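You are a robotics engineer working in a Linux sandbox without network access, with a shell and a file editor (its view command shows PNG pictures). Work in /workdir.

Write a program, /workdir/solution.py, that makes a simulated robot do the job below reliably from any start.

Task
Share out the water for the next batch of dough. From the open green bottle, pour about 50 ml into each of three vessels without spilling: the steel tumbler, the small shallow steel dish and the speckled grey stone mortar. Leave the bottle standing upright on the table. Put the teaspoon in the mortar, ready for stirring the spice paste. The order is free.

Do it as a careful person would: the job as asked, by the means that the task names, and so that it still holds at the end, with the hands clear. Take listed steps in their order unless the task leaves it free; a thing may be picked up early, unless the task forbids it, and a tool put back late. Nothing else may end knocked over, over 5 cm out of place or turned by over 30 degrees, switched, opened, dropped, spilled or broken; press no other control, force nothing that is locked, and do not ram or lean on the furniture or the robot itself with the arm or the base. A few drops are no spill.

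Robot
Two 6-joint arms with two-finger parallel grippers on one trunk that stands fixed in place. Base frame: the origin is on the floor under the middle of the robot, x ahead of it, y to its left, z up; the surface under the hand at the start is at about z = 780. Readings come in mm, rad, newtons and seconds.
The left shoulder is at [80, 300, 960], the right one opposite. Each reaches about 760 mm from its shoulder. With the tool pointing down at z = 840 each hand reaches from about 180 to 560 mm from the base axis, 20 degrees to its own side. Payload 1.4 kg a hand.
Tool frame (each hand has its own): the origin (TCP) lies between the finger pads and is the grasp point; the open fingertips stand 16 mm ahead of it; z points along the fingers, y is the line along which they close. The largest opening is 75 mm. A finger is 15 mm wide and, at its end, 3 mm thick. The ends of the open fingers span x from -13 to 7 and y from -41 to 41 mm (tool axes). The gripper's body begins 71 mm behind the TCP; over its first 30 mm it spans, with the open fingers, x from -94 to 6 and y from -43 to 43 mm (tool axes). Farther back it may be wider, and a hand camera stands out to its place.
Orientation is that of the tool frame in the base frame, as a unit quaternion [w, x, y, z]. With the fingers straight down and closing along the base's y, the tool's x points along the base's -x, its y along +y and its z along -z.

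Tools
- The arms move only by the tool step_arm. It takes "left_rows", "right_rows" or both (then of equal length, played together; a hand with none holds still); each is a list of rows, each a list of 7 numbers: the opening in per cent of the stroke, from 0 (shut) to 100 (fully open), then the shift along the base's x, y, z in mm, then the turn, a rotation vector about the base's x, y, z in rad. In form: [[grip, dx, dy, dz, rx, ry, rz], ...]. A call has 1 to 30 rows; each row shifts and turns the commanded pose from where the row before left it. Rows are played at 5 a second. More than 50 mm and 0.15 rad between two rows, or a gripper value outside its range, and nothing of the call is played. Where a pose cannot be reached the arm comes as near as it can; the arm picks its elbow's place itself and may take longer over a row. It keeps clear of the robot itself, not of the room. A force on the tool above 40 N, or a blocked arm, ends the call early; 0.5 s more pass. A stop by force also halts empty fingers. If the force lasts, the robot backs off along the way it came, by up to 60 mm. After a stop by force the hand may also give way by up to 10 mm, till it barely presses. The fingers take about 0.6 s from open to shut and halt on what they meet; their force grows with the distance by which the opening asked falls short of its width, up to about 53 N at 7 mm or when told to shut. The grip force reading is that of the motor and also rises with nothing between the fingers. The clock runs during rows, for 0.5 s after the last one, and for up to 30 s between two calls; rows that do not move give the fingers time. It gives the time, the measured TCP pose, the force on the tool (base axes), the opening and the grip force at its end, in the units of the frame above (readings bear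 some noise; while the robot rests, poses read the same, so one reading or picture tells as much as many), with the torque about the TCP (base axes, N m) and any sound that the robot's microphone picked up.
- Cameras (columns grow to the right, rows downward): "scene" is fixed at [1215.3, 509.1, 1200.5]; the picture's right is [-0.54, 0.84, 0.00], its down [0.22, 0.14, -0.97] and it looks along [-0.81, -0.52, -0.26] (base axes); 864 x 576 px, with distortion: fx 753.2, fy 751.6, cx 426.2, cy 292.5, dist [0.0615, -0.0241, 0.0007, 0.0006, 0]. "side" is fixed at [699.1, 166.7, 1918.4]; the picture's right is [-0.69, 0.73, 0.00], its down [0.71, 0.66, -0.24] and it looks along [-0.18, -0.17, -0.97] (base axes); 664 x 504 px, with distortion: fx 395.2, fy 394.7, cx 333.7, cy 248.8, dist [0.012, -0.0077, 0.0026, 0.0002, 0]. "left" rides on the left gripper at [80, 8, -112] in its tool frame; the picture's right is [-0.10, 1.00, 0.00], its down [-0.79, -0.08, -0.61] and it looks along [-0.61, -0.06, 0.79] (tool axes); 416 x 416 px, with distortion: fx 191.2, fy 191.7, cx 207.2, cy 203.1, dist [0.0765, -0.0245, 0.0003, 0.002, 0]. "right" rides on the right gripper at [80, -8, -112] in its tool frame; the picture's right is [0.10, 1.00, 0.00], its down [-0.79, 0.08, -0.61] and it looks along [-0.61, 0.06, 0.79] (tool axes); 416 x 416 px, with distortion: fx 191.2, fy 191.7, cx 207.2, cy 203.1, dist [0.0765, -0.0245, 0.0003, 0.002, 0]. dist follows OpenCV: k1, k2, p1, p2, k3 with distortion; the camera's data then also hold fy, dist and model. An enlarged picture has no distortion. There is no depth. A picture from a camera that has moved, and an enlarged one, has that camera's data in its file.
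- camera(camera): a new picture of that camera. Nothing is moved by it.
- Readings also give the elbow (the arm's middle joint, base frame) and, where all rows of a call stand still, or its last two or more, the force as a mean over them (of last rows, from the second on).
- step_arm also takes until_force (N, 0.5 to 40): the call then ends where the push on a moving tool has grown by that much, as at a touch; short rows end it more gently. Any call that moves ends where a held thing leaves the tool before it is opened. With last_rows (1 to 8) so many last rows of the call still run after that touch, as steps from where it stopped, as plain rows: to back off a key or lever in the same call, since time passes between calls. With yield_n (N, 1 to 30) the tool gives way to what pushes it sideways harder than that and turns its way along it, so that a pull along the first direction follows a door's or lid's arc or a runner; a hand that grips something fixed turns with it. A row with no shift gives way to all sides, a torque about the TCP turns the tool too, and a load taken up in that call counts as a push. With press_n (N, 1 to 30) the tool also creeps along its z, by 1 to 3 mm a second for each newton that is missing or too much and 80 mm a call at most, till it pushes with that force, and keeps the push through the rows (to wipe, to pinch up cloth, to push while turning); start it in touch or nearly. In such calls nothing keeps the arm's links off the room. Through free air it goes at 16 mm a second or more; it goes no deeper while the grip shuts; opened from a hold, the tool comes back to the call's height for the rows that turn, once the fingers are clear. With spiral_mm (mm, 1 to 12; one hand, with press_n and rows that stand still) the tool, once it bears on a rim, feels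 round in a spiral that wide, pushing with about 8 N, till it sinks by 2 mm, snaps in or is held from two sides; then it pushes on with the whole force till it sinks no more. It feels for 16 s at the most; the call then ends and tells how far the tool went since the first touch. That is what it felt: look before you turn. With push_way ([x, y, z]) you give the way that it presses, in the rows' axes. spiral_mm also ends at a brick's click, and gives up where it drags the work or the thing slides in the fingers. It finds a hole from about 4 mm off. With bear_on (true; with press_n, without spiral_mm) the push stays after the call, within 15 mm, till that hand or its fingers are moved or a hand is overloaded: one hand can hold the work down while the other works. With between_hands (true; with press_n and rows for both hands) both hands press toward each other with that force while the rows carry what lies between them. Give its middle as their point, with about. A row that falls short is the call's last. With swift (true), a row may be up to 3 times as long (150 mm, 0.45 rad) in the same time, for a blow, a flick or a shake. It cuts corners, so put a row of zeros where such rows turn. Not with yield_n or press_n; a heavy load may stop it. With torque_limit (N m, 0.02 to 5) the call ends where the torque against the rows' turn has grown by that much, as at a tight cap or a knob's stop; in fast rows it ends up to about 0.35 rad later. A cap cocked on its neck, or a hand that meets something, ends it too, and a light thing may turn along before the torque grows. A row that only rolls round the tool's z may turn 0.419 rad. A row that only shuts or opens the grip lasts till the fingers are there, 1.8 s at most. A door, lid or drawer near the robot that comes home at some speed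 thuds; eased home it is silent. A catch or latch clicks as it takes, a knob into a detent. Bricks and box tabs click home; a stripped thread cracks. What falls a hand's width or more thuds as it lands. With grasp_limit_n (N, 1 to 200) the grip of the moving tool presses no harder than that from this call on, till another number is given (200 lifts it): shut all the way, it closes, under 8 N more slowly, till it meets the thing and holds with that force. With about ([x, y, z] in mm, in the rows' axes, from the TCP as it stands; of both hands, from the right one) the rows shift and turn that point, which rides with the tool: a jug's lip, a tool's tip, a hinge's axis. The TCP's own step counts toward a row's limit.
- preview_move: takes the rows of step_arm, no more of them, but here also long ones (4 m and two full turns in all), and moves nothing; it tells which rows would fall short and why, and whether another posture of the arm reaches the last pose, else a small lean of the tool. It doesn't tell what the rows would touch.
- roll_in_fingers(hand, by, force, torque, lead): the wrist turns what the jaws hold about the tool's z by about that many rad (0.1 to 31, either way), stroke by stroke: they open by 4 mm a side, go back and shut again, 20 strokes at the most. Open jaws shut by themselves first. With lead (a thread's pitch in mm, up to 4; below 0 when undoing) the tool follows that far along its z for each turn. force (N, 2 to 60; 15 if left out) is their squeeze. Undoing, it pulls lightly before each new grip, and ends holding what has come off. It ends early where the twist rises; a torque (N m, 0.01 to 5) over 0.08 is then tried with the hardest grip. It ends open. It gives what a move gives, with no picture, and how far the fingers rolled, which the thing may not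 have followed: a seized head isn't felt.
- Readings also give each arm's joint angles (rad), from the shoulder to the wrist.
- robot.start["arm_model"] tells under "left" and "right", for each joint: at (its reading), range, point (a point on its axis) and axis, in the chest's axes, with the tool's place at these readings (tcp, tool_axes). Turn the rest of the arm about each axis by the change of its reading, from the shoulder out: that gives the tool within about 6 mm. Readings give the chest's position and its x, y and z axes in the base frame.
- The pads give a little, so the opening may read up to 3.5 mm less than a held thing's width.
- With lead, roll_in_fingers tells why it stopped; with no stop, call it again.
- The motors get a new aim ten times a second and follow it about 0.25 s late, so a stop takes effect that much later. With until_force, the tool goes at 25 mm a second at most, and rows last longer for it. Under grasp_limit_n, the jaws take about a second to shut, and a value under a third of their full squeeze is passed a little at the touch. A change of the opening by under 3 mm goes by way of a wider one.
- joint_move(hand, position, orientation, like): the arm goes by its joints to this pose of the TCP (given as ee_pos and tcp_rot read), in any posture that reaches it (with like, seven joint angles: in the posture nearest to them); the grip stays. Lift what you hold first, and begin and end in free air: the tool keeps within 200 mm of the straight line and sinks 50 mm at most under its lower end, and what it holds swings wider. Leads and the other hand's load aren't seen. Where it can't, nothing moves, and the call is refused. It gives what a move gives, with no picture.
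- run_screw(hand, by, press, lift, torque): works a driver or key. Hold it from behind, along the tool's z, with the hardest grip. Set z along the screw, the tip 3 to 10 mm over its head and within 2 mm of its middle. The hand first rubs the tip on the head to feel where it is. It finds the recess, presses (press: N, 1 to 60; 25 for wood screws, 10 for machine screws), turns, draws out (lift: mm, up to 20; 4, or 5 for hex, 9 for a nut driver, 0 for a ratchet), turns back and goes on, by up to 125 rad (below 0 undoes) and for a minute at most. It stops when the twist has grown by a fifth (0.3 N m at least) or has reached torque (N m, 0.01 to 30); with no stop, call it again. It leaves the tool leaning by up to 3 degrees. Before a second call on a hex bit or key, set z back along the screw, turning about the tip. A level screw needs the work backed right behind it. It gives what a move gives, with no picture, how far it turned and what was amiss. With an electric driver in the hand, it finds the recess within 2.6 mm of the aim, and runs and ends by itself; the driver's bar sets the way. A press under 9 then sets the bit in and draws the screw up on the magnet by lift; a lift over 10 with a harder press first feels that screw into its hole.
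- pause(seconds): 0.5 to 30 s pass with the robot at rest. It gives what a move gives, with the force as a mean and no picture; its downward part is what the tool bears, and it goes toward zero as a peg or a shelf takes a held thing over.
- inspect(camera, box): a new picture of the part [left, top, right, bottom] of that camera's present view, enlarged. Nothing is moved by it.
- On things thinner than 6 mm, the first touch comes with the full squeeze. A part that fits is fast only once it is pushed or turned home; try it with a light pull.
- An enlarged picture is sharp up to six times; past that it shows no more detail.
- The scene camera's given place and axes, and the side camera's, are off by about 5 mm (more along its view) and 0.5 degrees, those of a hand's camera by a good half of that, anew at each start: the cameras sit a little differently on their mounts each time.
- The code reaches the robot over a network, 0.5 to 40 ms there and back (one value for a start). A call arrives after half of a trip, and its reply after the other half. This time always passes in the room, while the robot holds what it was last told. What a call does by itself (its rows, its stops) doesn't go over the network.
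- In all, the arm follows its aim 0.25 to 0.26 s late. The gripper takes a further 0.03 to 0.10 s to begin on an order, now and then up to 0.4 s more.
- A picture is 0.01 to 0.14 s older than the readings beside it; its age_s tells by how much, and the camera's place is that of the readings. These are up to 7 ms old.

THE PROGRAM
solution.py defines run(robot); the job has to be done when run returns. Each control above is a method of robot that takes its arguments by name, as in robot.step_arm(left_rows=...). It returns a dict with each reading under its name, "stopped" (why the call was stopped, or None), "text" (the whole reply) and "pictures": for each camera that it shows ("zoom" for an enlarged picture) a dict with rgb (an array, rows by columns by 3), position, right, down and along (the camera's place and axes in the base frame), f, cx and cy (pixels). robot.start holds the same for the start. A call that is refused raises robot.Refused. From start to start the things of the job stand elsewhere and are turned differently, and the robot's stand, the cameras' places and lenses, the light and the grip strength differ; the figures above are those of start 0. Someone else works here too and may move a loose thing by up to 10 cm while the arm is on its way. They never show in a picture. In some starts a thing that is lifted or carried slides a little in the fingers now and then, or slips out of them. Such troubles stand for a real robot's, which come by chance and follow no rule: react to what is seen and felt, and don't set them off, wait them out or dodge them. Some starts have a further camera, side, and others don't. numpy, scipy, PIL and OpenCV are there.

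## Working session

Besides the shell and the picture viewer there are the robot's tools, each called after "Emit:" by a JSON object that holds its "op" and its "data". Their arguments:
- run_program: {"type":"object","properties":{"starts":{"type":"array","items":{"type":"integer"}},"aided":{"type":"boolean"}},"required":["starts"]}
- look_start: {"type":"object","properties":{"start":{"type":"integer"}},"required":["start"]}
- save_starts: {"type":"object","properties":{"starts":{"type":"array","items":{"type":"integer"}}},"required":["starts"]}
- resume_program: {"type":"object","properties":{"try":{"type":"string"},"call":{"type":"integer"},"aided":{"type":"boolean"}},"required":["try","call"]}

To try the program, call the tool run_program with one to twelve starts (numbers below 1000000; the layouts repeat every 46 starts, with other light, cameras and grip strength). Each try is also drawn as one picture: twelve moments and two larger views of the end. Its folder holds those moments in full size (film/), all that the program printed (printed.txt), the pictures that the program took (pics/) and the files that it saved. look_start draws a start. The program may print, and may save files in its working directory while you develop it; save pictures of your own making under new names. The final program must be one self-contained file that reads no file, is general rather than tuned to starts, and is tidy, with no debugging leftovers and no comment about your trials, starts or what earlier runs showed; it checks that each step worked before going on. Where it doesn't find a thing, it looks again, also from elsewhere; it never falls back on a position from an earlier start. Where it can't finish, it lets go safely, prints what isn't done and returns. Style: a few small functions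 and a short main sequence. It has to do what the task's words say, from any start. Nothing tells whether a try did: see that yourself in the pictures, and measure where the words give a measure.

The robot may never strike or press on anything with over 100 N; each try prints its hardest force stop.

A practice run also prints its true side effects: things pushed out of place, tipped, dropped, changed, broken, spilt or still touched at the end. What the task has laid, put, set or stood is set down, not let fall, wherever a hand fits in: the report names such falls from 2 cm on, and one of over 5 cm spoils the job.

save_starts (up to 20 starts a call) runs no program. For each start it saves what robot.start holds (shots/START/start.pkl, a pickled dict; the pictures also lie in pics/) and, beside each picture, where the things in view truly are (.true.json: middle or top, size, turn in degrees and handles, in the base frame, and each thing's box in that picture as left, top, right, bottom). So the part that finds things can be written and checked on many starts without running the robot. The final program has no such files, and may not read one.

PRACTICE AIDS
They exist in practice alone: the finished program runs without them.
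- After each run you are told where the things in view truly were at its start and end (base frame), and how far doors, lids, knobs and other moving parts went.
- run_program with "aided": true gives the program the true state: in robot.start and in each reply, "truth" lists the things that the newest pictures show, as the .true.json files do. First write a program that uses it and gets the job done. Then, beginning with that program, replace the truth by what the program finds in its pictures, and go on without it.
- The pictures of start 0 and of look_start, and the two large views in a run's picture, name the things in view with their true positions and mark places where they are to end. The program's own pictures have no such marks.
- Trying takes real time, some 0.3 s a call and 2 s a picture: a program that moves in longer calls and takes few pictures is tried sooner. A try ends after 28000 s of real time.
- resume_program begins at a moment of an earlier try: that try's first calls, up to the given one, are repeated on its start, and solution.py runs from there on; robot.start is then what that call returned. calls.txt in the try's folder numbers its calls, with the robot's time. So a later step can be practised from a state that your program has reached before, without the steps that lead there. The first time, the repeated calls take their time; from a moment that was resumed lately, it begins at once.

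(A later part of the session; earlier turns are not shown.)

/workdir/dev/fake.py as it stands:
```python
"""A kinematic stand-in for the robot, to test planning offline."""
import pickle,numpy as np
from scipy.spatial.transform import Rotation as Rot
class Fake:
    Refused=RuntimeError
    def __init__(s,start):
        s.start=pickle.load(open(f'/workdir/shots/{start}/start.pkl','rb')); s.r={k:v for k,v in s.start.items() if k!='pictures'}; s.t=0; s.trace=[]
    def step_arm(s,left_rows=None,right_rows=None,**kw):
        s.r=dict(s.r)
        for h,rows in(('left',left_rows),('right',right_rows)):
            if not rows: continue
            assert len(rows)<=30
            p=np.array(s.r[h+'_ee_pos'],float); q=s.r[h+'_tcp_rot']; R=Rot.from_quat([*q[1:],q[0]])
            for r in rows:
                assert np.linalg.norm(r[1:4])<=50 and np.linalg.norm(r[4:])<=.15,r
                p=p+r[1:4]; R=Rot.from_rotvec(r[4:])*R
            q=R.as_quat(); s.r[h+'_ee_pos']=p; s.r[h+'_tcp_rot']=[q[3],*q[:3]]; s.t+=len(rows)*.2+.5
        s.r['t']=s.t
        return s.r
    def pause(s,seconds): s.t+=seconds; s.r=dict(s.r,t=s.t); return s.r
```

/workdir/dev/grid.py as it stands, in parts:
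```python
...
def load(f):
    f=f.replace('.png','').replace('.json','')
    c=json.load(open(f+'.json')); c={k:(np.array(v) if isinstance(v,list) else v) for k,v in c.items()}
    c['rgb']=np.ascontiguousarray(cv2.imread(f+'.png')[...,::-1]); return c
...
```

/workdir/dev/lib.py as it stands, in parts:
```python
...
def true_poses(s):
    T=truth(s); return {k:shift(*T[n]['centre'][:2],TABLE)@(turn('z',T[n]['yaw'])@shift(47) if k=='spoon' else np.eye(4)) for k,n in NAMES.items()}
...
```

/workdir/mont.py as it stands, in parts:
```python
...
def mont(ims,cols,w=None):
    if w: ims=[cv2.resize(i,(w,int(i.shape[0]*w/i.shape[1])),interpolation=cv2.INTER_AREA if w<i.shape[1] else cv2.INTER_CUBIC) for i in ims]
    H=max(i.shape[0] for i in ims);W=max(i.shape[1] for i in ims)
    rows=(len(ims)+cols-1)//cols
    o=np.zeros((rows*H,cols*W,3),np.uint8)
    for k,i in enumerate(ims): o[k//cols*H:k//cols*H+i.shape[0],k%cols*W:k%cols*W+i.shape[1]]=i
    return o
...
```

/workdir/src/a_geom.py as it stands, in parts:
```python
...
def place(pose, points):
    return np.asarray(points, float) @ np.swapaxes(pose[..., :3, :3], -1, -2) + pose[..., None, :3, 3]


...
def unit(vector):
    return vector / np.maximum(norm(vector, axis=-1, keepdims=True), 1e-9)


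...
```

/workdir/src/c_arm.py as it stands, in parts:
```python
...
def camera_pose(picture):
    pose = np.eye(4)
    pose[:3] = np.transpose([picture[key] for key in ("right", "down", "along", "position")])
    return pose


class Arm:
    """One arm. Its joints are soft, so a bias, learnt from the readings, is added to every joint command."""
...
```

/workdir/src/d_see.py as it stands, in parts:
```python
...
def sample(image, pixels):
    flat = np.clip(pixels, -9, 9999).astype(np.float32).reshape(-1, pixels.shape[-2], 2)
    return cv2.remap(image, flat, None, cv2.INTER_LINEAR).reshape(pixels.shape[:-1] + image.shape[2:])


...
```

View /workdir/start0/pics/000_scene.png

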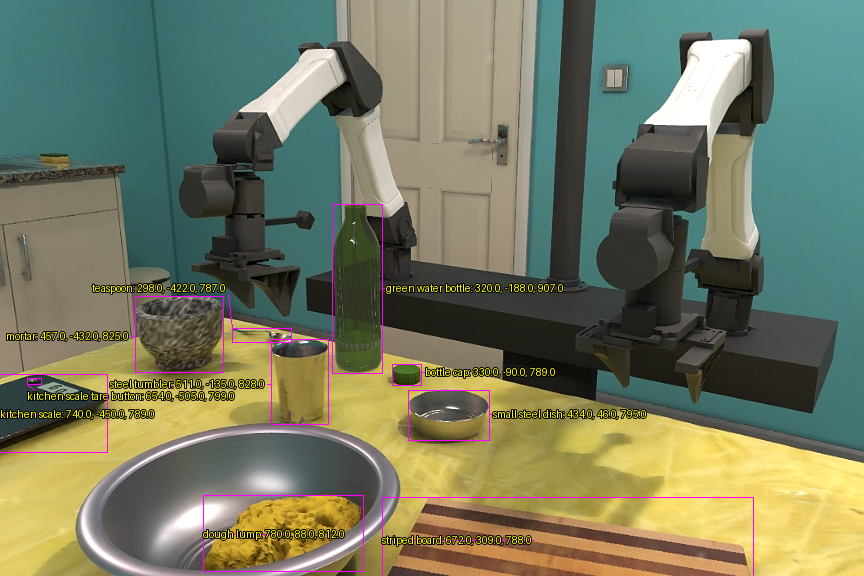

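```bash
cd /workdir && cat summ.py mont.py dev/e5.py; ls runs/007_start35/pics | head -100; cat runs/007_start35/printed.txt | head -80
```

```text
import json,glob,pickle,numpy as np
def truth(s):
    T={}
    for f in glob.glob(f'/workdir/shots/{s}/pics/*.true.json'):
        for t in json.load(open(f))['things']: T[t['name']]=t
    return T
if __name__=='__main__':
  for s in range(36):
    d=pickle.load(open(f'shots/{s}/start.pkl','rb'))
    T=truth(s)
    o=f"{s:2d} {'S' if 'side' in d['pictures'] else '-'} cam{np.round(d['pictures']['scene']['position']).astype(int).tolist()} "
    for n,k in zip(['green water bottle','steel tumbler','small steel dish','mortar','teaspoon','bottle cap','steel mixing bowl'],'BTDMSCW'):
        t=T.get(n)
        o+=f"{k}({t['centre'][0]:.0f},{t['centre'][1]:.0f}) " if t else f'{k}(None) '
        if k=='S' and t: o+=f"y{t['yaw']:.0f} "
    o+=f" z{T['green water bottle']['foot_top_z'][0]} R{np.round(d['right_ee_pos']).astype(int).tolist()} by{T['striped board']['yaw'] if 'striped board' in T else None}"
    print(o)
  print(truth(1)['work table'], truth(2)['work table'],truth(1)['steel mixing bowl'])
import sys,cv2,numpy as np
def mont(ims,cols,w=None):
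    if w: ims=[cv2.resize(i,(w,int(i.shape[0]*w/i.shape[1])),interpolation=cv2.INTER_AREA if w<i.shape[1] else cv2.INTER_CUBIC) for i in ims]
    H=max(i.shape[0] for i in ims);W=max(i.shape[1] for i in ims)
    rows=(len(ims)+cols-1)//cols
    o=np.zeros((rows*H,cols*W,3),np.uint8)
    for k,i in enumerate(ims): o[k//cols*H:k//cols*H+i.shape[0],k%cols*W:k%cols*W+i.shape[1]]=i
    return o
if __name__=='__main__':
    out,cols,w=sys.argv[1],int(sys.argv[2]),int(sys.argv[3])
    ims=[]
    for f in sys.argv[4:]:
        i=cv2.imread(f)
        if w: i=cv2.resize(i,(w,int(i.shape[0]*w/i.shape[1])),interpolation=cv2.INTER_AREA if w<i.shape[1] else cv2.INTER_CUBIC)
        cv2.putText(i,'/'.join(f.split('/')[-3:])[-34:],(3,12),0,0.42,(0,0,255),1); ims.append(i)
    cv2.imwrite(out,mont(ims,cols))
import pickle
def run(robot):
    A=Arm(robot,'right'); L=Arm(robot,'left')
    for a in (A,L): a.line(a.p+[0,0,80]); a.line([a.p[0]-40,a.p[1],1090],aim(0,np.radians(70)))
    out=[]
    def shot(n,tag):
        r=robot.camera(camera=n); out.append((tag,n,r['pictures'][n],r['truth'],A.last if n=='right' else L.last)); return r['pictures'][n]
    A.swing([330,-300,1160],aim(0,np.radians(72))); L.swing([330,150,1160],aim(-.2,np.radians(72)))
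    shot('right','A');shot('left','A');shot('scene','A')
    if 'side' in robot.start['pictures']: shot('side','A')
    A.swing([430,-250,1200],aim(0.1,np.radians(52))); L.swing([400,130,1200],aim(-.5,np.radians(52)))
    shot('right','B');shot('left','B')
    pickle.dump(out,open('survey.pkl','wb'))
000_left.json
000_left.png
000_right.json
000_right.png
000_scene.json
000_scene.png
000_side.json
000_side.png
011_zoom.json
011_zoom.png
012_zoom.json
012_zoom.png
018_zoom.json
018_zoom.png
020_zoom.json
020_zoom.png
021_zoom.json
021_zoom.png
024_zoom.json
024_zoom.png
026_zoom.json
026_zoom.png
027_zoom.json
027_zoom.png
030_zoom.json
030_zoom.png
032_zoom.json
032_zoom.png
033_zoom.json
033_zoom.png
036_zoom.json
036_zoom.png
038_zoom.json
038_zoom.png
039_zoom.json
039_zoom.png
042_zoom.json
042_zoom.png
044_zoom.json
044_zoom.png
045_zoom.json
045_zoom.png
048_zoom.json
048_zoom.png
050_zoom.json
050_zoom.png
051_zoom.json
051_zoom.png
054_zoom.json
054_zoom.png
056_zoom.json
056_zoom.png
057_zoom.json
057_zoom.png
060_zoom.json
060_zoom.png
062_zoom.json
062_zoom.png
063_zoom.json
063_zoom.png
066_zoom.json
066_zoom.png
068_zoom.json
068_zoom.png
069_zoom.json
069_zoom.png
075_zoom.json
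075_zoom.png
076_zoom.json
076_zoom.png
077_zoom.json
077_zoom.png
pre 10.4 [ 464.4 -168.7  897.3] err [ 0.  -1.7 -1.5] [0.1 0.2 0.1] open 75.0 0.0 F [-3.8, -1.5, 3.2] [-0.02, 0.08, -0.02] []
at 12.7 [ 530.1 -167.2  896.3] err [-1.9 -0.2  4.6] [ 0.6 -0.7 -0. ] open 75.0 0.1 F [-1.9, 0.3, 1.7] [0.07, -0.01, -0.02] []
shut 14.3 [ 530.5 -167.   896.6] err [-1.5  0.   4.9] [ 0.7 -0.7  0. ] open 71.2 26.3 F [-2.6, -0.5, 1.7] [0.07, -0.03, 0.01] []
up 17.0 [ 525.7 -168.  1024.8] err [ -6.3  -1.  -26.9] [-1.4  4.3  0.2] open 71.2 26.4 F [0.9, 0.0, -7.1] [0.12, -0.19, 0.05] []
first {'name': 'green water bottle', 'centre': [525.0, -167.0, 1035.0], 'size': [73.0, 71.0, 254.0], 'yaw': 78.0, 'tilt': 6, 'foot_top_z': [904.0, 1167.0]}
85 27.3 [ 374.  -408.5  913.3] err [-3.7 -1.  -8.6] [-2.   1.   0.4] open 71.1 26.0 F [-4.5, 6.7, -3.0] [-0.05, 0.02, -0.05] []
88 28.4 [ 374.3 -408.5  920.4] err [-3.6 -0.8 -9. ] [-1.7  0.9  0.5] open 71.1 26.3 F [-3.6, 5.6, -2.1] [-0.09, 0.03, -0.05] []
{'name': 'green water bottle', 'centre': [390.0, -419.0, 917.0], 'size': [73.0, 71.0, 254.0], 'yaw': 47.0, 'tilt': 88, 'foot_top_z': [863.0, 970.0]}
90 34.1 [ 375.1 -409.7  925.4] err [-3.1 -1.7 -9. ] [-1.9  0.8  0.4] open 71.1 26.0 F [-4.5, 7.0, -2.9] [-0.1, 0.0, -0.02] []
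{'name': 'green water bottle', 'centre': [391.0, -420.0, 921.0], 'size': [73.0, 71.0, 254.0], 'yaw': 45.0, 'tilt': 90, 'foot_top_z': [870.0, 972.0]}
92 39.8 [ 376.1 -410.6  931.5] err [-2.5 -2.2 -7.8] [-1.9  1.1  0.5] open 71.1 26.5 F [-2.5, 4.2, -2.4] [-0.04, 0.02, -0.01] []
{'name': 'green water bottle', 'centre': [392.0, -421.0, 926.0], 'size': [73.0, 71.0, 254.0], 'yaw': 44.0, 'tilt': 93, 'foot_top_z': [871.0, 982.0]}
93 45.2 [ 375.8 -410.   935.2] err [-3.1 -1.4 -6.6] [-1.8  0.8  0.4] open 71.1 25.6 F [-3.0, 2.8, -1.9] [-0.01, 0.0, 0.0] []
{'name': 'green water bottle', 'centre': [392.0, -421.0, 930.0], 'size': [73.0, 71.0, 254.0], 'yaw': 43.0, 'tilt': 93, 'foot_top_z': [872.0, 987.0]}
94 50.8 [ 376.7 -410.5  938.2] err [-2.5 -1.6 -6. ] [-1.5  0.9  0.4] open 71.1 27.4 F [-4.5, 6.4, -2.1] [-0.04, 0.05, 0.0] []
{'name': 'green water bottle', 'centre': [393.0, -421.0, 932.0], 'size': [73.0, 71.0, 254.0], 'yaw': 42.0, 'tilt': 95, 'foot_top_z': [872.0, 993.0]}
95 56.2 [ 376.2 -409.8  940.3] err [-3.3 -0.6 -6.4] [-1.6  0.8  0.5] open 70.7 27.3 F [-2.6, 3.3, -1.4] [-0.07, 0.05, 0.04] []
{'name': 'green water bottle', 'centre': [392.0, -420.0, 934.0], 'size': [73.0, 71.0, 254.0], 'yaw': 42.0, 'tilt': 95, 'foot_top_z': [872.0, 996.0]}
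96 61.7 [ 377.7 -409.7  943.9] err [-2.1 -0.1 -5.2] [-1.2  0.6  0.4] open 70.7 27.4 F [-5.4, 7.3, -1.7] [0.0, -0.04, 0.0] []
{'name': 'green water bottle', 'centre': [393.0, -420.0, 938.0], 'size': [73.0, 71.0, 254.0], 'yaw': 41.0, 'tilt': 97, 'foot_top_z': [873.0, 1002.0]}
t: 66.4
left_ee_pos: [397.3, 300.3, 885.5]
left_tcp_rot: [0.001, 0.0, 1.0, -0.004]
left_force: [-0.3, -0.5, 0.6]
left_mean force: [0.0, 0.13, 0.05]
left_ft_torque: [0.01, 0.02, 0.01]
left_opening: 75.0
left_gripper_force: 0.0
left_joint angles: [-0.005, 0.466, 0.0, 1.627, 1.047, 1.562, -0.005]
left_elbow: [197.5, 301.6, 1194.2]
right_ee_pos: [378.0, -409.5, 944.2]
right_tcp_rot: [0.071, 0.344, 0.839, 0.416]
right_force: [-1.6, 2.7, -2.1]
right_mean force: [-2.42, 3.27, -1.9]
right_ft_torque: [-0.08, 0.05, 0.07]
right_opening: 70.9
right_gripper_force: 26.3
right_joint angles: [-0.714, 0.503, 0.0, 1.607, 1.211, 0.714, -0.017]
right_elbow: [170.8, -394.7, 1192.8]
chest position: [0.1, -0.1, 959.9]
chest axes: [[1.0, 0.0, 0.0], [0.0, 1.0, 0.0], [0.0, 0.0, 1.0]]
97 67.2 [ 378.2 -410.5  948. ] err [-2.  -0.5 -3.6] [-1.2  0.7  0.1] open 70.9 26.5 F [-1.9, 4.0, -2.0] [-0.05, 0.03, 0.01] []
{'name': 'green water bottle', 'centre': [394.0, -421.0, 941.0], 'size': [73.0, 71.0, 254.0], 'yaw': 40.0, 'tilt': 98, 'foot_top_z': [874.0, 1008.0]}
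98 72.7 [ 378.5 -410.7  950.1] err [-2.1 -0.3 -3.9] [-1.2  0.8  0.4] open 70.9 26.2 F [-2.0, 4.8, -1.4] [-0.05, 0.04, 0.02] []
{'name': 'green water bottle', 'centre': [394.0, -421.0, 943.0], 'size': [73.0, 71.0, 254.0], 'yaw': 39.0, 'tilt': 99, 'foot_top_z': [874.0, 1012.0]}
0 82.2 [ 467.6 -496.1 1051.3] err [-0.9  2.1 -6.7] [1.1 1.1 0. ] open 70.9 26.2 F [-0.1, 0.1, -2.4] [0.01, -0.05, 0.03] []
after {'name': 'green water bottle', 'centre': [527.0, -168.0, 1051.0], 'size': [73.0, 71.0, 254.0], 'yaw': 78.0, 'tilt': 4, 'foot_top_z': [921.0, 1182.0]}
```

```bash
cd /workdir && python3 mont.py v/a.png 4 420 runs/007_start35/pics/011_zoom.png runs/007_start35/pics/012_zoom.png runs/007_start35/pics/075_zoom.png runs/007_start35/pics/076_zoom.png runs/006_start35/pics/006_right.png runs/006_start35/pics/009_right.png runs/006_start35/pics/013_right.png runs/006_start35/pics/016_right.png; ls runs/006_start35/pics runs/007_start35; tail -30 runs/007_start35/calls.txt | cut -c1-200
```

```text
runs/006_start35/pics:
000_left.json
000_left.png
000_right.json
000_right.png
000_scene.json
000_scene.png
000_side.json
000_side.png
006_right.json
006_right.png
007_zoom.json
007_zoom.png
009_right.json
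009_right.png
010_zoom.json
010_zoom.png
013_right.json
013_right.png
014_zoom.json
014_zoom.png
016_right.json
016_right.png
017_zoom.json
017_zoom.png
019_right.json
019_right.png
020_zoom.json
020_zoom.png
021_zoom.json
021_zoom.png
028_left.json
028_left.png
032_right.json
032_right.png
033_zoom.json
033_zoom.png
034_zoom.json
034_zoom.png
037_right.json
037_right.png
038_zoom.json
038_zoom.png
039_zoom.json
039_zoom.png
043_right.json
043_right.png
044_zoom.json
044_zoom.png
045_zoom.json
045_zoom.png
048_right.json
048_right.png
049_zoom.json
049_zoom.png
050_zoom.json
050_zoom.png
054_right.json
054_right.png
055_zoom.json
055_zoom.png
056_zoom.json
056_zoom.png
057_zoom.json
057_zoom.png
060_right.json
060_right.png
061_zoom.json
061_zoom.png
062_zoom.json
062_zoom.png
065_right.json
065_right.png
066_zoom.json
066_zoom.png
068_zoom.json
068_zoom.png
071_right.json
071_right.png
072_zoom.json
072_zoom.png
073_zoom.json
073_zoom.png
076_right.json
076_right.png
077_zoom.json
077_zoom.png
078_zoom.json
078_zoom.png
079_zoom.json
079_zoom.png
083_right.json
083_right.png
084_zoom.json
084_zoom.png
085_zoom.json
085_zoom.png
088_right.json
088_right.png
089_zoom.json
089_zoom.png
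090_zoom.json
090_zoom.png
094_right.json
094_right.png
095_zoom.json
095_zoom.png
096_zoom.json
096_zoom.png
097_zoom.json
097_zoom.png
100_right.json
100_right.png
101_zoom.json
101_zoom.png
102_zoom.json
102_zoom.png
109_right.json
109_right.png
110_zoom.json
110_zoom.png

runs/007_start35:
calls.txt
film
film.png
pics
printed.txt
solution.py
34 50.8 s inspect
35 55.4 s pause
36 55.4 s inspect
37 55.5 s inspect
38 56.2 s step_arm
39 56.3 s inspect
40 60.9 s pause
41 60.9 s inspect
42 61.0 s inspect
43 61.7 s step_arm
44 61.8 s inspect
45 66.4 s pause
46 66.4 s inspect
47 66.5 s inspect
48 67.2 s step_arm
49 67.3 s inspect
50 71.8 s pause
51 71.9 s inspect
52 72.0 s inspect
53 72.7 s step_arm
54 72.8 s inspect
55 77.3 s pause
56 77.4 s inspect
57 77.5 s inspect
58 82.2 s step_arm
59 86.2 s step_arm
60 88.2 s pause
61 88.3 s inspect
62 88.3 s inspect
63 88.4 s inspect
```

View /workdir/v/a.png

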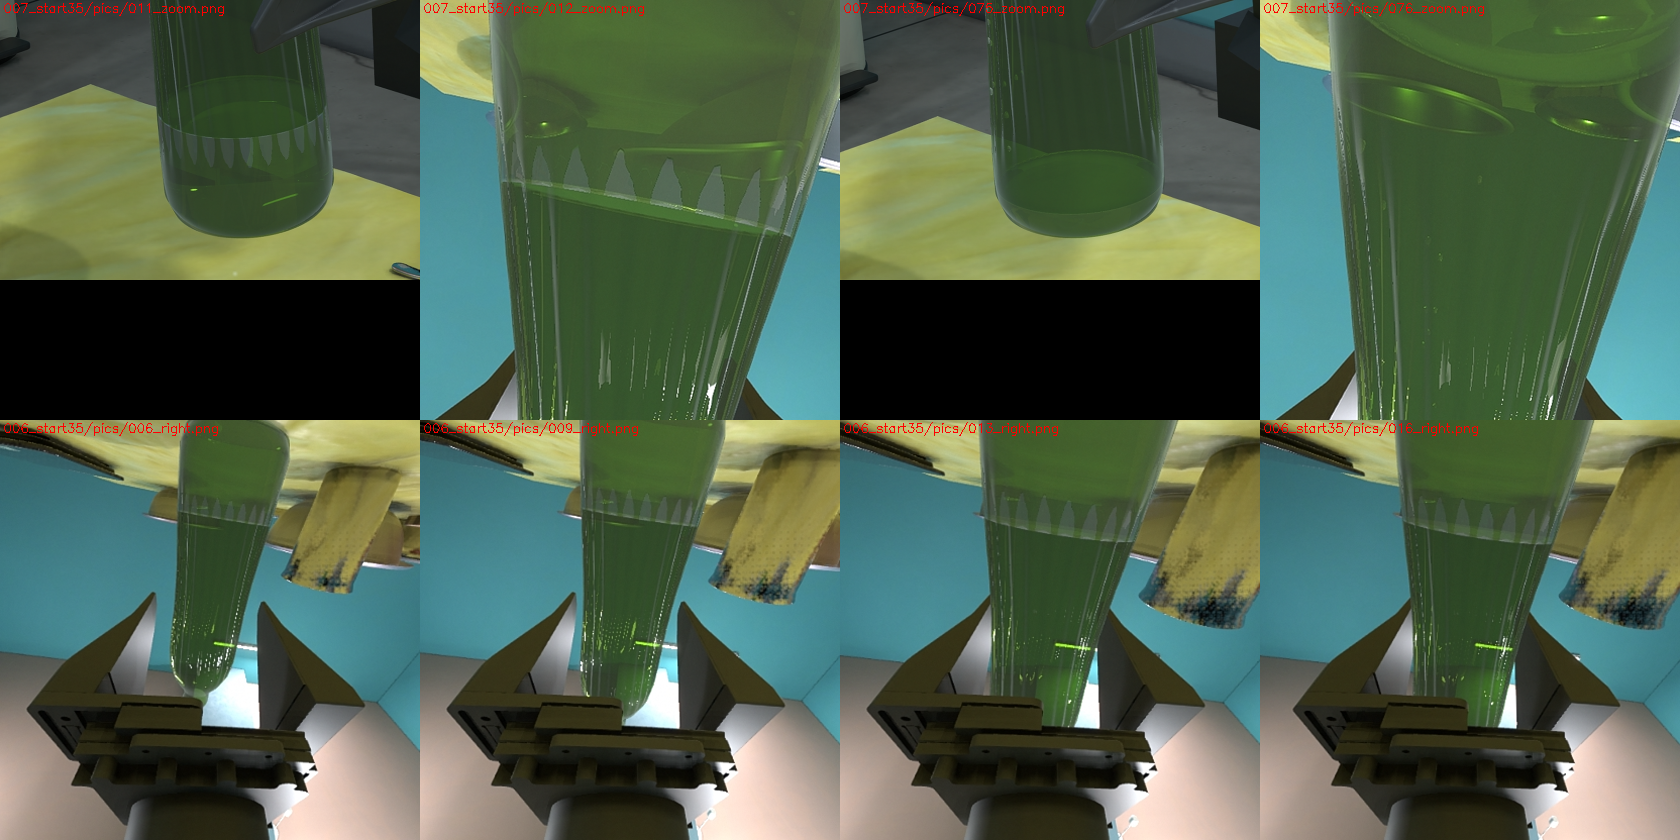

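```bash
cd /workdir && python3 summ.py | cut -c1-150 | head -37; cat > dev/t_tips.py <<'E'
from lib import *
import json
ims=[];R=[]
for s in range(36):
    d=pickle.load(open(f'/workdir/shots/{s}/start.pkl','rb'))
    for n in('left','right'):
        p=d['pictures'][n]; ims.append(cv2.resize(p['rgb'][140:230,120:300,::-1],None,fx=1.5,fy=1.5))
print({k:v for k,v in p.items() if k!='rgb'})
cv2.imwrite('/workdir/v/a.png',mont(ims[:36],6))
E
cd dev && python3 t_tips.py
```

```text
 0 S cam[1215, 509, 1200] B(320,-188) T(511,-135) D(434,46) M(457,-432) S(298,-422) y89 C(330,-90) W(None)  z780.0 R[394, -302, 885] by-73.0
 1 S cam[1119, 654, 1254] B(308,-183) T(623,-182) D(476,-1) M(465,-240) S(299,-289) y-145 C(330,-40) W(785,98)  z780.0 R[305, -299, 884] by-73.0
 2 S cam[1421, 1020, 1310] B(711,-112) T(636,-33) D(414,-37) M(788,-402) S(677,-366) y-135 C(474,-148) W(None)  z780.0 R[397, -297, 884] by-28.0
 3 S cam[1147, -725, 1255] B(438,-166) T(610,-122) D(389,73) M(402,-458) S(317,-316) y148 C(330,-40) W(785,98)  z780.0 R[397, -301, 885] by-73.0
 4 S cam[1428, 27, 1189] B(308,-184) T(717,-203) D(430,145) M(469,-465) S(334,-372) y-82 C(330,-40) W(785,98)  z780.0 R[399, -302, 884] by-73.0
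 5 S cam[1388, -416, 1252] B(488,-239) T(558,-115) D(399,124) M(410,-483) S(309,-146) y14 C(330,-40) W(785,98)  z780.0 R[305, -300, 884] by-73.0
 6 S cam[320, -875, 1387] B(425,-228) T(657,-199) D(481,101) M(443,-399) S(322,-334) y-81 C(330,-40) W(785,98)  z780.0 R[496, -300, 874] by-73.0
 7 S cam[1165, 476, 1355] B(275,-125) T(625,-171) D(431,-16) M(452,-289) S(247,-353) y-82 C(280,-40) W(735,98)  z780.0 R[306, -302, 884] by-73.0
 8 S cam[1240, 464, 1345] B(540,-167) T(690,-169) D(451,96) M(458,-346) S(294,-181) y138 C(330,-40) W(785,98)  z780.0 R[305, -300, 884] by-73.0
 9 S cam[1383, 910, 1197] B(344,-145) T(675,-161) D(474,-1) M(444,-454) S(390,-304) y124 C(330,-40) W(785,98)  z780.0 R[397, -303, 884] by-73.0
10 S cam[1278, 381, 1395] B(424,-82) T(577,-96) D(516,50) M(471,-258) S(267,-362) y167 C(280,10) W(735,148)  z780.0 R[306, -299, 884] by-73.0
11 S cam[1399, -126, 1358] B(411,-15) T(601,-225) D(524,70) M(412,-445) S(324,-229) y88 C(330,-40) W(785,98)  z780.0 R[394, -302, 885] by-73.0
12 S cam[1280, 993, 1282] B(432,-223) T(457,-12) D(442,121) M(432,-411) S(272,-314) y46 C(280,10) W(735,148)  z780.0 R[497, -299, 874] by-73.0
13 S cam[1348, -375, 1318] B(331,-145) T(502,-56) D(514,67) M(530,-442) S(308,-258) y33 C(330,-40) W(785,98)  z780.0 R[398, -303, 884] by-73.0
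14 S cam[1397, 202, 1271] B(452,-117) T(563,-189) D(412,140) M(534,-422) S(294,-398) y127 C(330,-40) W(785,98)  z780.0 R[398, -300, 885] by-73.0
15 S cam[1173, -674, 1212] B(472,-185) T(717,-163) D(529,-22) M(432,-421) S(332,-263) y-177 C(330,-90) W(None)  z780.0 R[397, -303, 885] by-73.0
16 S cam[1144, 572, 1274] B(438,-232) T(541,-223) D(483,-46) M(495,-399) S(286,-308) y-129 C(330,-90) W(None)  z780.0 R[378, -407, 885] by-73.0
17 S cam[-573, 634, 1409] B(347,252) T(639,379) D(433,354) M(581,-10) S(369,6) y131 C(262,205) W(486,625)  z780.0 R[398, -300, 884] byNone
18 S cam[1067, 802, 1262] B(286,-134) T(527,101) D(405,45) M(468,-213) S(283,-236) y-2 C(280,110) W(735,248)  z780.0 R[398, -300, 884] by-73.0
19 S cam[1624, -531, 1445] B(367,-118) T(531,-50) D(397,137) M(464,-440) S(272,-109) y-87 C(280,10) W(735,148)  z780.0 R[399, -303, 884] by-73.0
20 S cam[1470, -150, 1169] B(441,-129) T(673,-151) D(527,15) M(459,-533) S(468,-388) y176 C(330,-90) W(None)  z780.0 R[394, -302, 884] by-73.0
21 S cam[1336, -186, 1403] B(366,-75) T(567,-199) D(512,-42) M(363,-482) S(403,-331) y164 C(280,-40) W(735,98)  z780.0 R[400, -300, 885] by-73.0
22 S cam[1361, -400, 1246] B(465,-183) T(604,-217) D(445,56) M(473,-440) S(296,-300) y-121 C(330,-90) W(None)  z780.0 R[394, -299, 885] by-73.0
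23 S cam[1285, 291, 1383] B(297,-139) T(696,-178) D(391,138) M(452,-314) S(309,-311) y77 C(330,-40) W(785,98)  z780.0 R[308, -300, 884] by-73.0
24 S cam[1325, 284, 1298] B(284,-183) T(509,-155) D(441,37) M(516,-371) S(318,-372) y46 C(330,-40) W(785,98)  z780.0 R[398, -303, 885] by-73.0
25 S cam[1084, 704, 1171] B(398,-225) T(656,-229) D(429,-29) M(515,-279) S(288,-156) y-117 C(330,-40) W(785,98)  z780.0 R[378, -407, 885] by-73.0
26 S cam[1574, 596, 1338] B(411,-142) T(586,-127) D(391,57) M(456,-530) S(321,-264) y-99 C(330,-90) W(None)  z780.0 R[398, -301, 884] by-73.0
27 S cam[1220, 989, 1391] B(427,-229) T(607,-109) D(458,97) M(407,-483) S(311,-234) y-74 C(330,-40) W(785,98)  z780.0 R[497, -299, 872] by-73.0
28 S cam[1354, 272, 1279] B(279,-174) T(507,-128) D(396,82) M(397,-471) S(311,-330) y-15 C(330,-40) W(785,98)  z780.0 R[397, -302, 883] by-73.0
29 S cam[2134, 296, 1390] B(400,-210) T(724,-174) D(421,166) M(477,-446) S(286,-393) y-77 C(330,-40) W(785,98)  z780.0 R[496, -300, 875] by-73.0
30 S cam[1336, 376, 1207] B(404,-205) T(682,-135) D(432,38) M(484,-394) S(320,-358) y-77 C(330,-40) W(785,98)  z780.0 R[379, -407, 885] by-73.0
31 S cam[1165, -653, 1191] B(294,-70) T(456,-107) D(414,24) M(453,-442) S(334,-253) y-85 C(280,10) W(735,148)  z780.0 R[398, -299, 885] by-73.0
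32 S cam[1489, 694, 1396] B(325,-86) T(560,-166) D(343,149) M(470,-311) S(335,-276) y-102 C(280,10) W(735,148)  z780.0 R[398, -301, 886] by-73.0
33 S cam[1573, -797, 1192] B(401,-175) T(529,-125) D(515,106) M(415,-445) S(337,-265) y1 C(330,-40) W(785,98)  z780.0 R[397, -303, 885] by-73.0
34 S cam[1316, 346, 1352] B(441,-154) T(689,-127) D(387,114) M(456,-439) S(476,-280) y-152 C(330,-40) W(785,98)  z780.0 R[397, -300, 885] by-73.0
35 S cam[1166, 533, 1336] B(529,-167) T(575,-54) D(360,43) M(487,-520) S(322,-197) y95 C(330,-90) W(None)  z780.0 R[398, -299, 884] by-73.0
{'name': 'work table', 'top': [805.0, 350.0, 780.0], 'size': [1760.0, 1070.0], 'yaw': -90.0} {'name': 'work table', 'top': [534.0, 463.0, 780.0], 'siz
{'position': array([ 317.8, -308.8,  995.6]), 'right': array([-0.1 ,  0.99,  0.01]), 'down': array([0.78, 0.08, 0.62]), 'along': array([ 0.62,  0.07, -0.79]), 'f': 191.2, 'cx': 207.2, 'cy': 203.1, 'fy': 191.7, 'dist': array([ 0.08, -0.02,  0.  ,  0.  ,  0.  ]), 'model': 'radial', 'age_s': 0.022}
```

View /workdir/v/a.png

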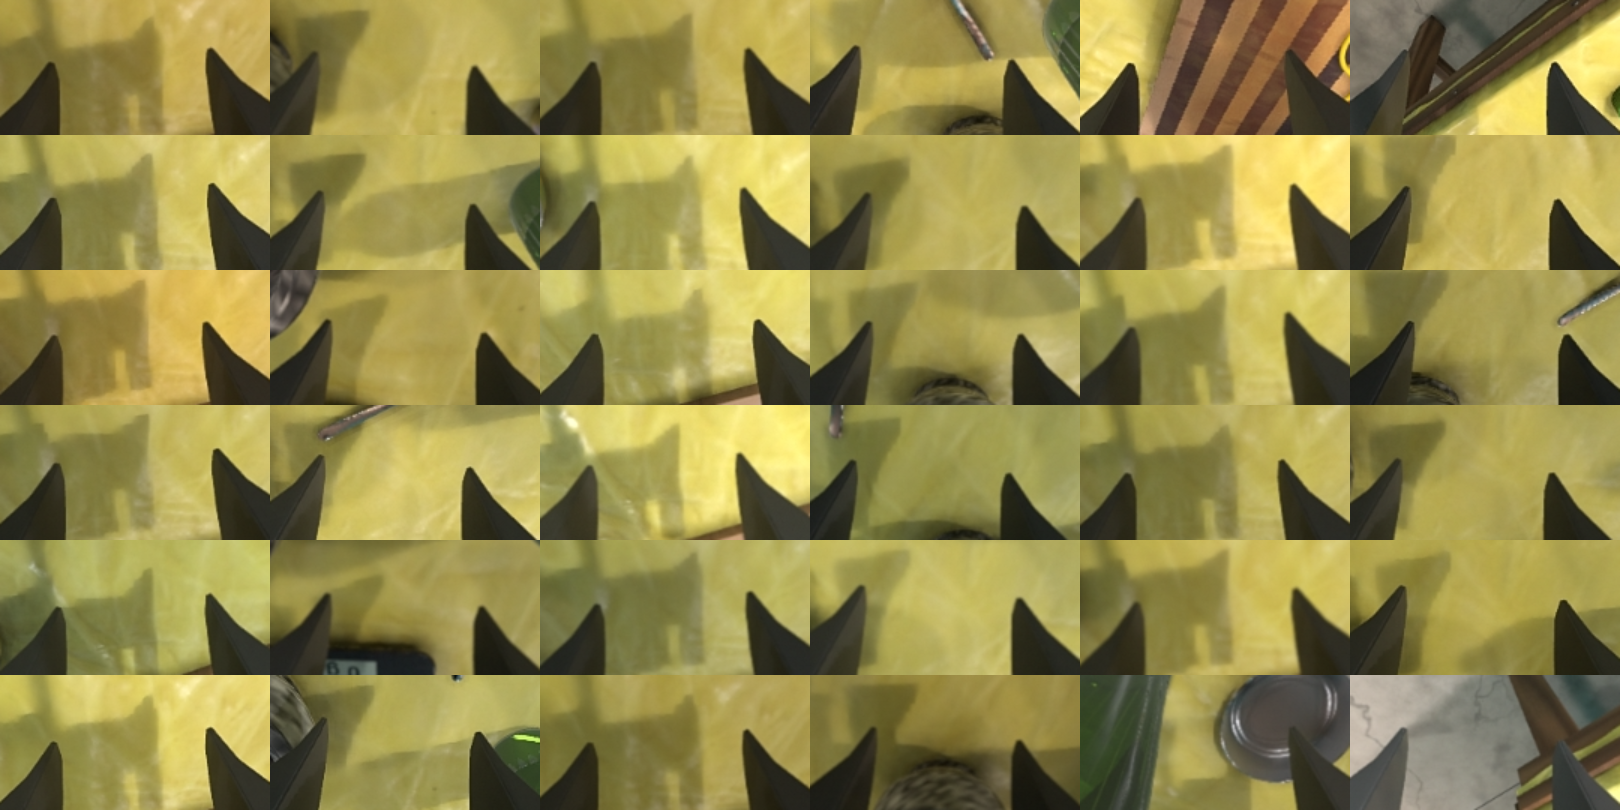

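```bash
cd /workdir/dev && cat > t_tips.py <<'E'
from lib import *
R={'left':[],'right':[]}
for s in range(36):
    f=Fake(s)
    for n in('left','right'):
        a=Arm(f,n); p=f.start['pictures'][n]; g=p['rgb'][...,1].astype(np.float32); out=[]
        for side in(1,-1):
            tip=np.array([0,side*39,16.]); l=place(inv(a.mount),[tip])[0]; px=np.array([p['cx'],p['cy']])+p['f']*l[:2]/l[2]
            x0,y0=int(px[0])-12,int(px[1])-12; sub=cv2.resize(g[y0:y0+24,x0:x0+24],None,fx=4,fy=4,interpolation=cv2.INTER_CUBIC)
            bg=np.median(sub[:16]); m=sub<bg*.62
            if m[:10].any() or bg<100 or not m.any(): out.append([np.nan]*2); continue
            r=np.argmax(m.any(1)); c=np.nonzero(m[r+6])[0].mean()
            q=np.array([x0+(c+.5)/4-.5,y0+(r+.5)/4-.5]); out.append((q-px)*l[2]/p['f'])
        R[n].append(np.r_[np.mean(out,0),np.diff(out,axis=0)[0]])
for n in R: A=np.array(R[n]); print(n,np.nanmean(A,0),np.nanstd(A,0),np.nanmin(A,0),np.nanmax(A,0),np.isfinite(A[:,0]).sum())
print(a.mount)
E
python3 t_tips.py
```

```text
left [-0.61 -4.28 -4.7   0.54] [1.92 1.49 2.01 0.48] [-4.58 -7.08 -8.65 -1.02] [ 3.82 -0.76 -1.06  1.48] 30
right [-0.01 -4.64 -3.49 -0.14] [2.38 2.17 1.98 0.31] [-4.32 -7.55 -8.22 -0.77] [4.9  0.28 0.62 0.46] 24
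[[   0.1    -0.79   -0.61   80.05]
 [   1.      0.08    0.06   -8.75]
 [   0.     -0.61    0.79 -111.76]
 [   0.      0.      0.      1.  ]]
```

```bash
cd /workdir/dev && cat > t_tips2.py <<'E'
from lib import *
# mean darkness on the plane x=6 of the tool frame
Y,Z=np.meshgrid(np.arange(-75,75,.25),np.arange(30,-40,-.25)); P=np.dstack([Y*0+6,Y,Z]); acc=[]
for s in range(36):
    if s in(2,17): continue
    f=Fake(s)
    for n in('left','right'):
        a=Arm(f,n); p=f.start['pictures'][n]; g=p['rgb'][...,1].astype(np.float32)
        M=a.mount.copy(); l=place(inv(M),P); u=l[...,:2]/l[...,2:]; r2=(u**2).sum(-1,keepdims=True)
        px=np.array([p['cx'],p['cy']])+p['f']*u*(1+p['dist'][0]*r2+p['dist'][1]*r2**2)
        im=sample(g,px); bg=np.percentile(im[:40],30)
        if bg<100 or (im[:30]<bg*.6).mean()>.02: continue
        m=(im<bg*.6).astype(np.float32); acc.append(m if n=='left' else m[:,::-1])
m=np.mean(acc,0); print(len(acc),a.mount)
for z in(17,16,15,14,13,12,8,4,0,-4,-8,-12,-16):
    row=m[np.argmin(np.abs(Z[:,0]-z))]>.5; print(z,Y[0][1:][np.diff(row.astype(int))!=0])
cv2.imwrite('/workdir/v/a.png',np.vstack([m,acc[0],acc[5]])*255)
E
python3 t_tips2.py
```

```text
57 [[   0.1    -0.79   -0.61   80.05]
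 [   1.      0.08    0.06   -8.75]
 [   0.     -0.61    0.79 -111.76]
 [   0.      0.      0.      1.  ]]
17 []
16 []
15 []
14 []
13 []
12 [-40.25 -40.   -39.   -38.25]
8 [-41.75 -35.25  37.    41.5 ]
4 [-42.5  -33.75  35.75  42.25]
0 [-43.25 -32.25  35.    43.  ]
-4 [-43.75 -31.25  34.25  43.75]
-8 [-44.5  -30.5   33.75  44.5 ]
-12 [-45.5  -29.5   33.25  45.25]
-16 [-47.   -28.75  32.75  46.75][ WARN:0@4.009] global loadsave.cpp:1063 imwrite_ Unsupported depth image for selected encoder is fallbacked to CV_8U.
```

View /workdir/v/a.png

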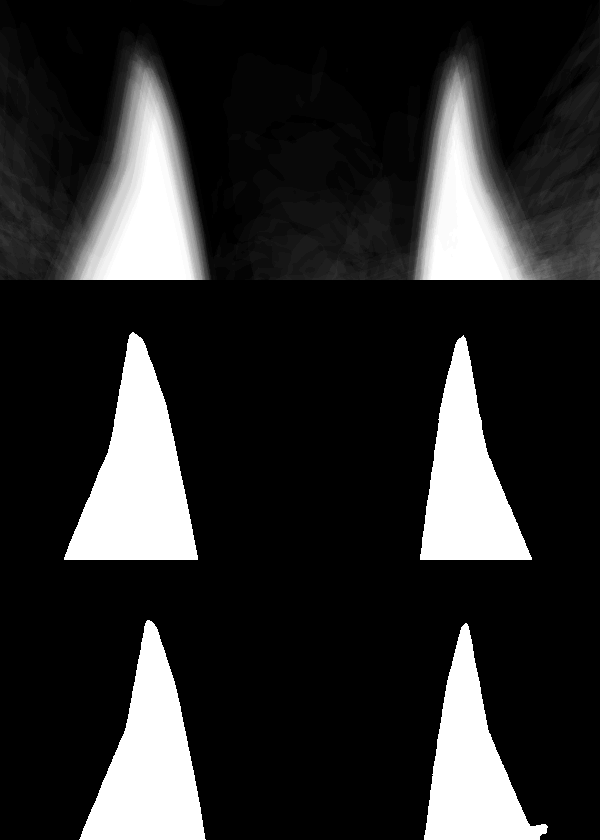

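```bash
cd /workdir/dev && cat > t_fill.py <<'E'
from lib import *
ims=[]
for s in range(36):
    f=Fake(s); p=f.start['pictures']['scene']; C=camera_pose(p); B=true_poses(s)['bottle'][:3,3]
    d=unit((C[:3,3]-B)*[1,1,0]); side=np.array([-d[1],d[0],0])
    U,Z=np.meshgrid(np.arange(-45,45,.5),np.arange(130,-15,-.5)); P=B+U[...,None]*side+Z[...,None]*[0,0,1]+np.sqrt(np.maximum(35**2-U**2,0))[...,None]*d
    l=place(inv(C),P); u=l[...,:2]/l[...,2:]; r2=(u**2).sum(-1,keepdims=True); px=np.array([p['cx'],p['cy']])+p['f']*u*(1+p['dist'][0]*r2+p['dist'][1]*r2**2)
    im=np.clip(sample(p['rgb'][...,::-1].astype(np.float32),px)*2,0,255).astype(np.uint8); im[168,:14]=(0,0,255); im[260,:14]=(0,0,255); ims.append(im)
cv2.imwrite('/workdir/v/a.png',mont(ims,9))
E
python3 t_fill.py
```

```text
(no output)
```

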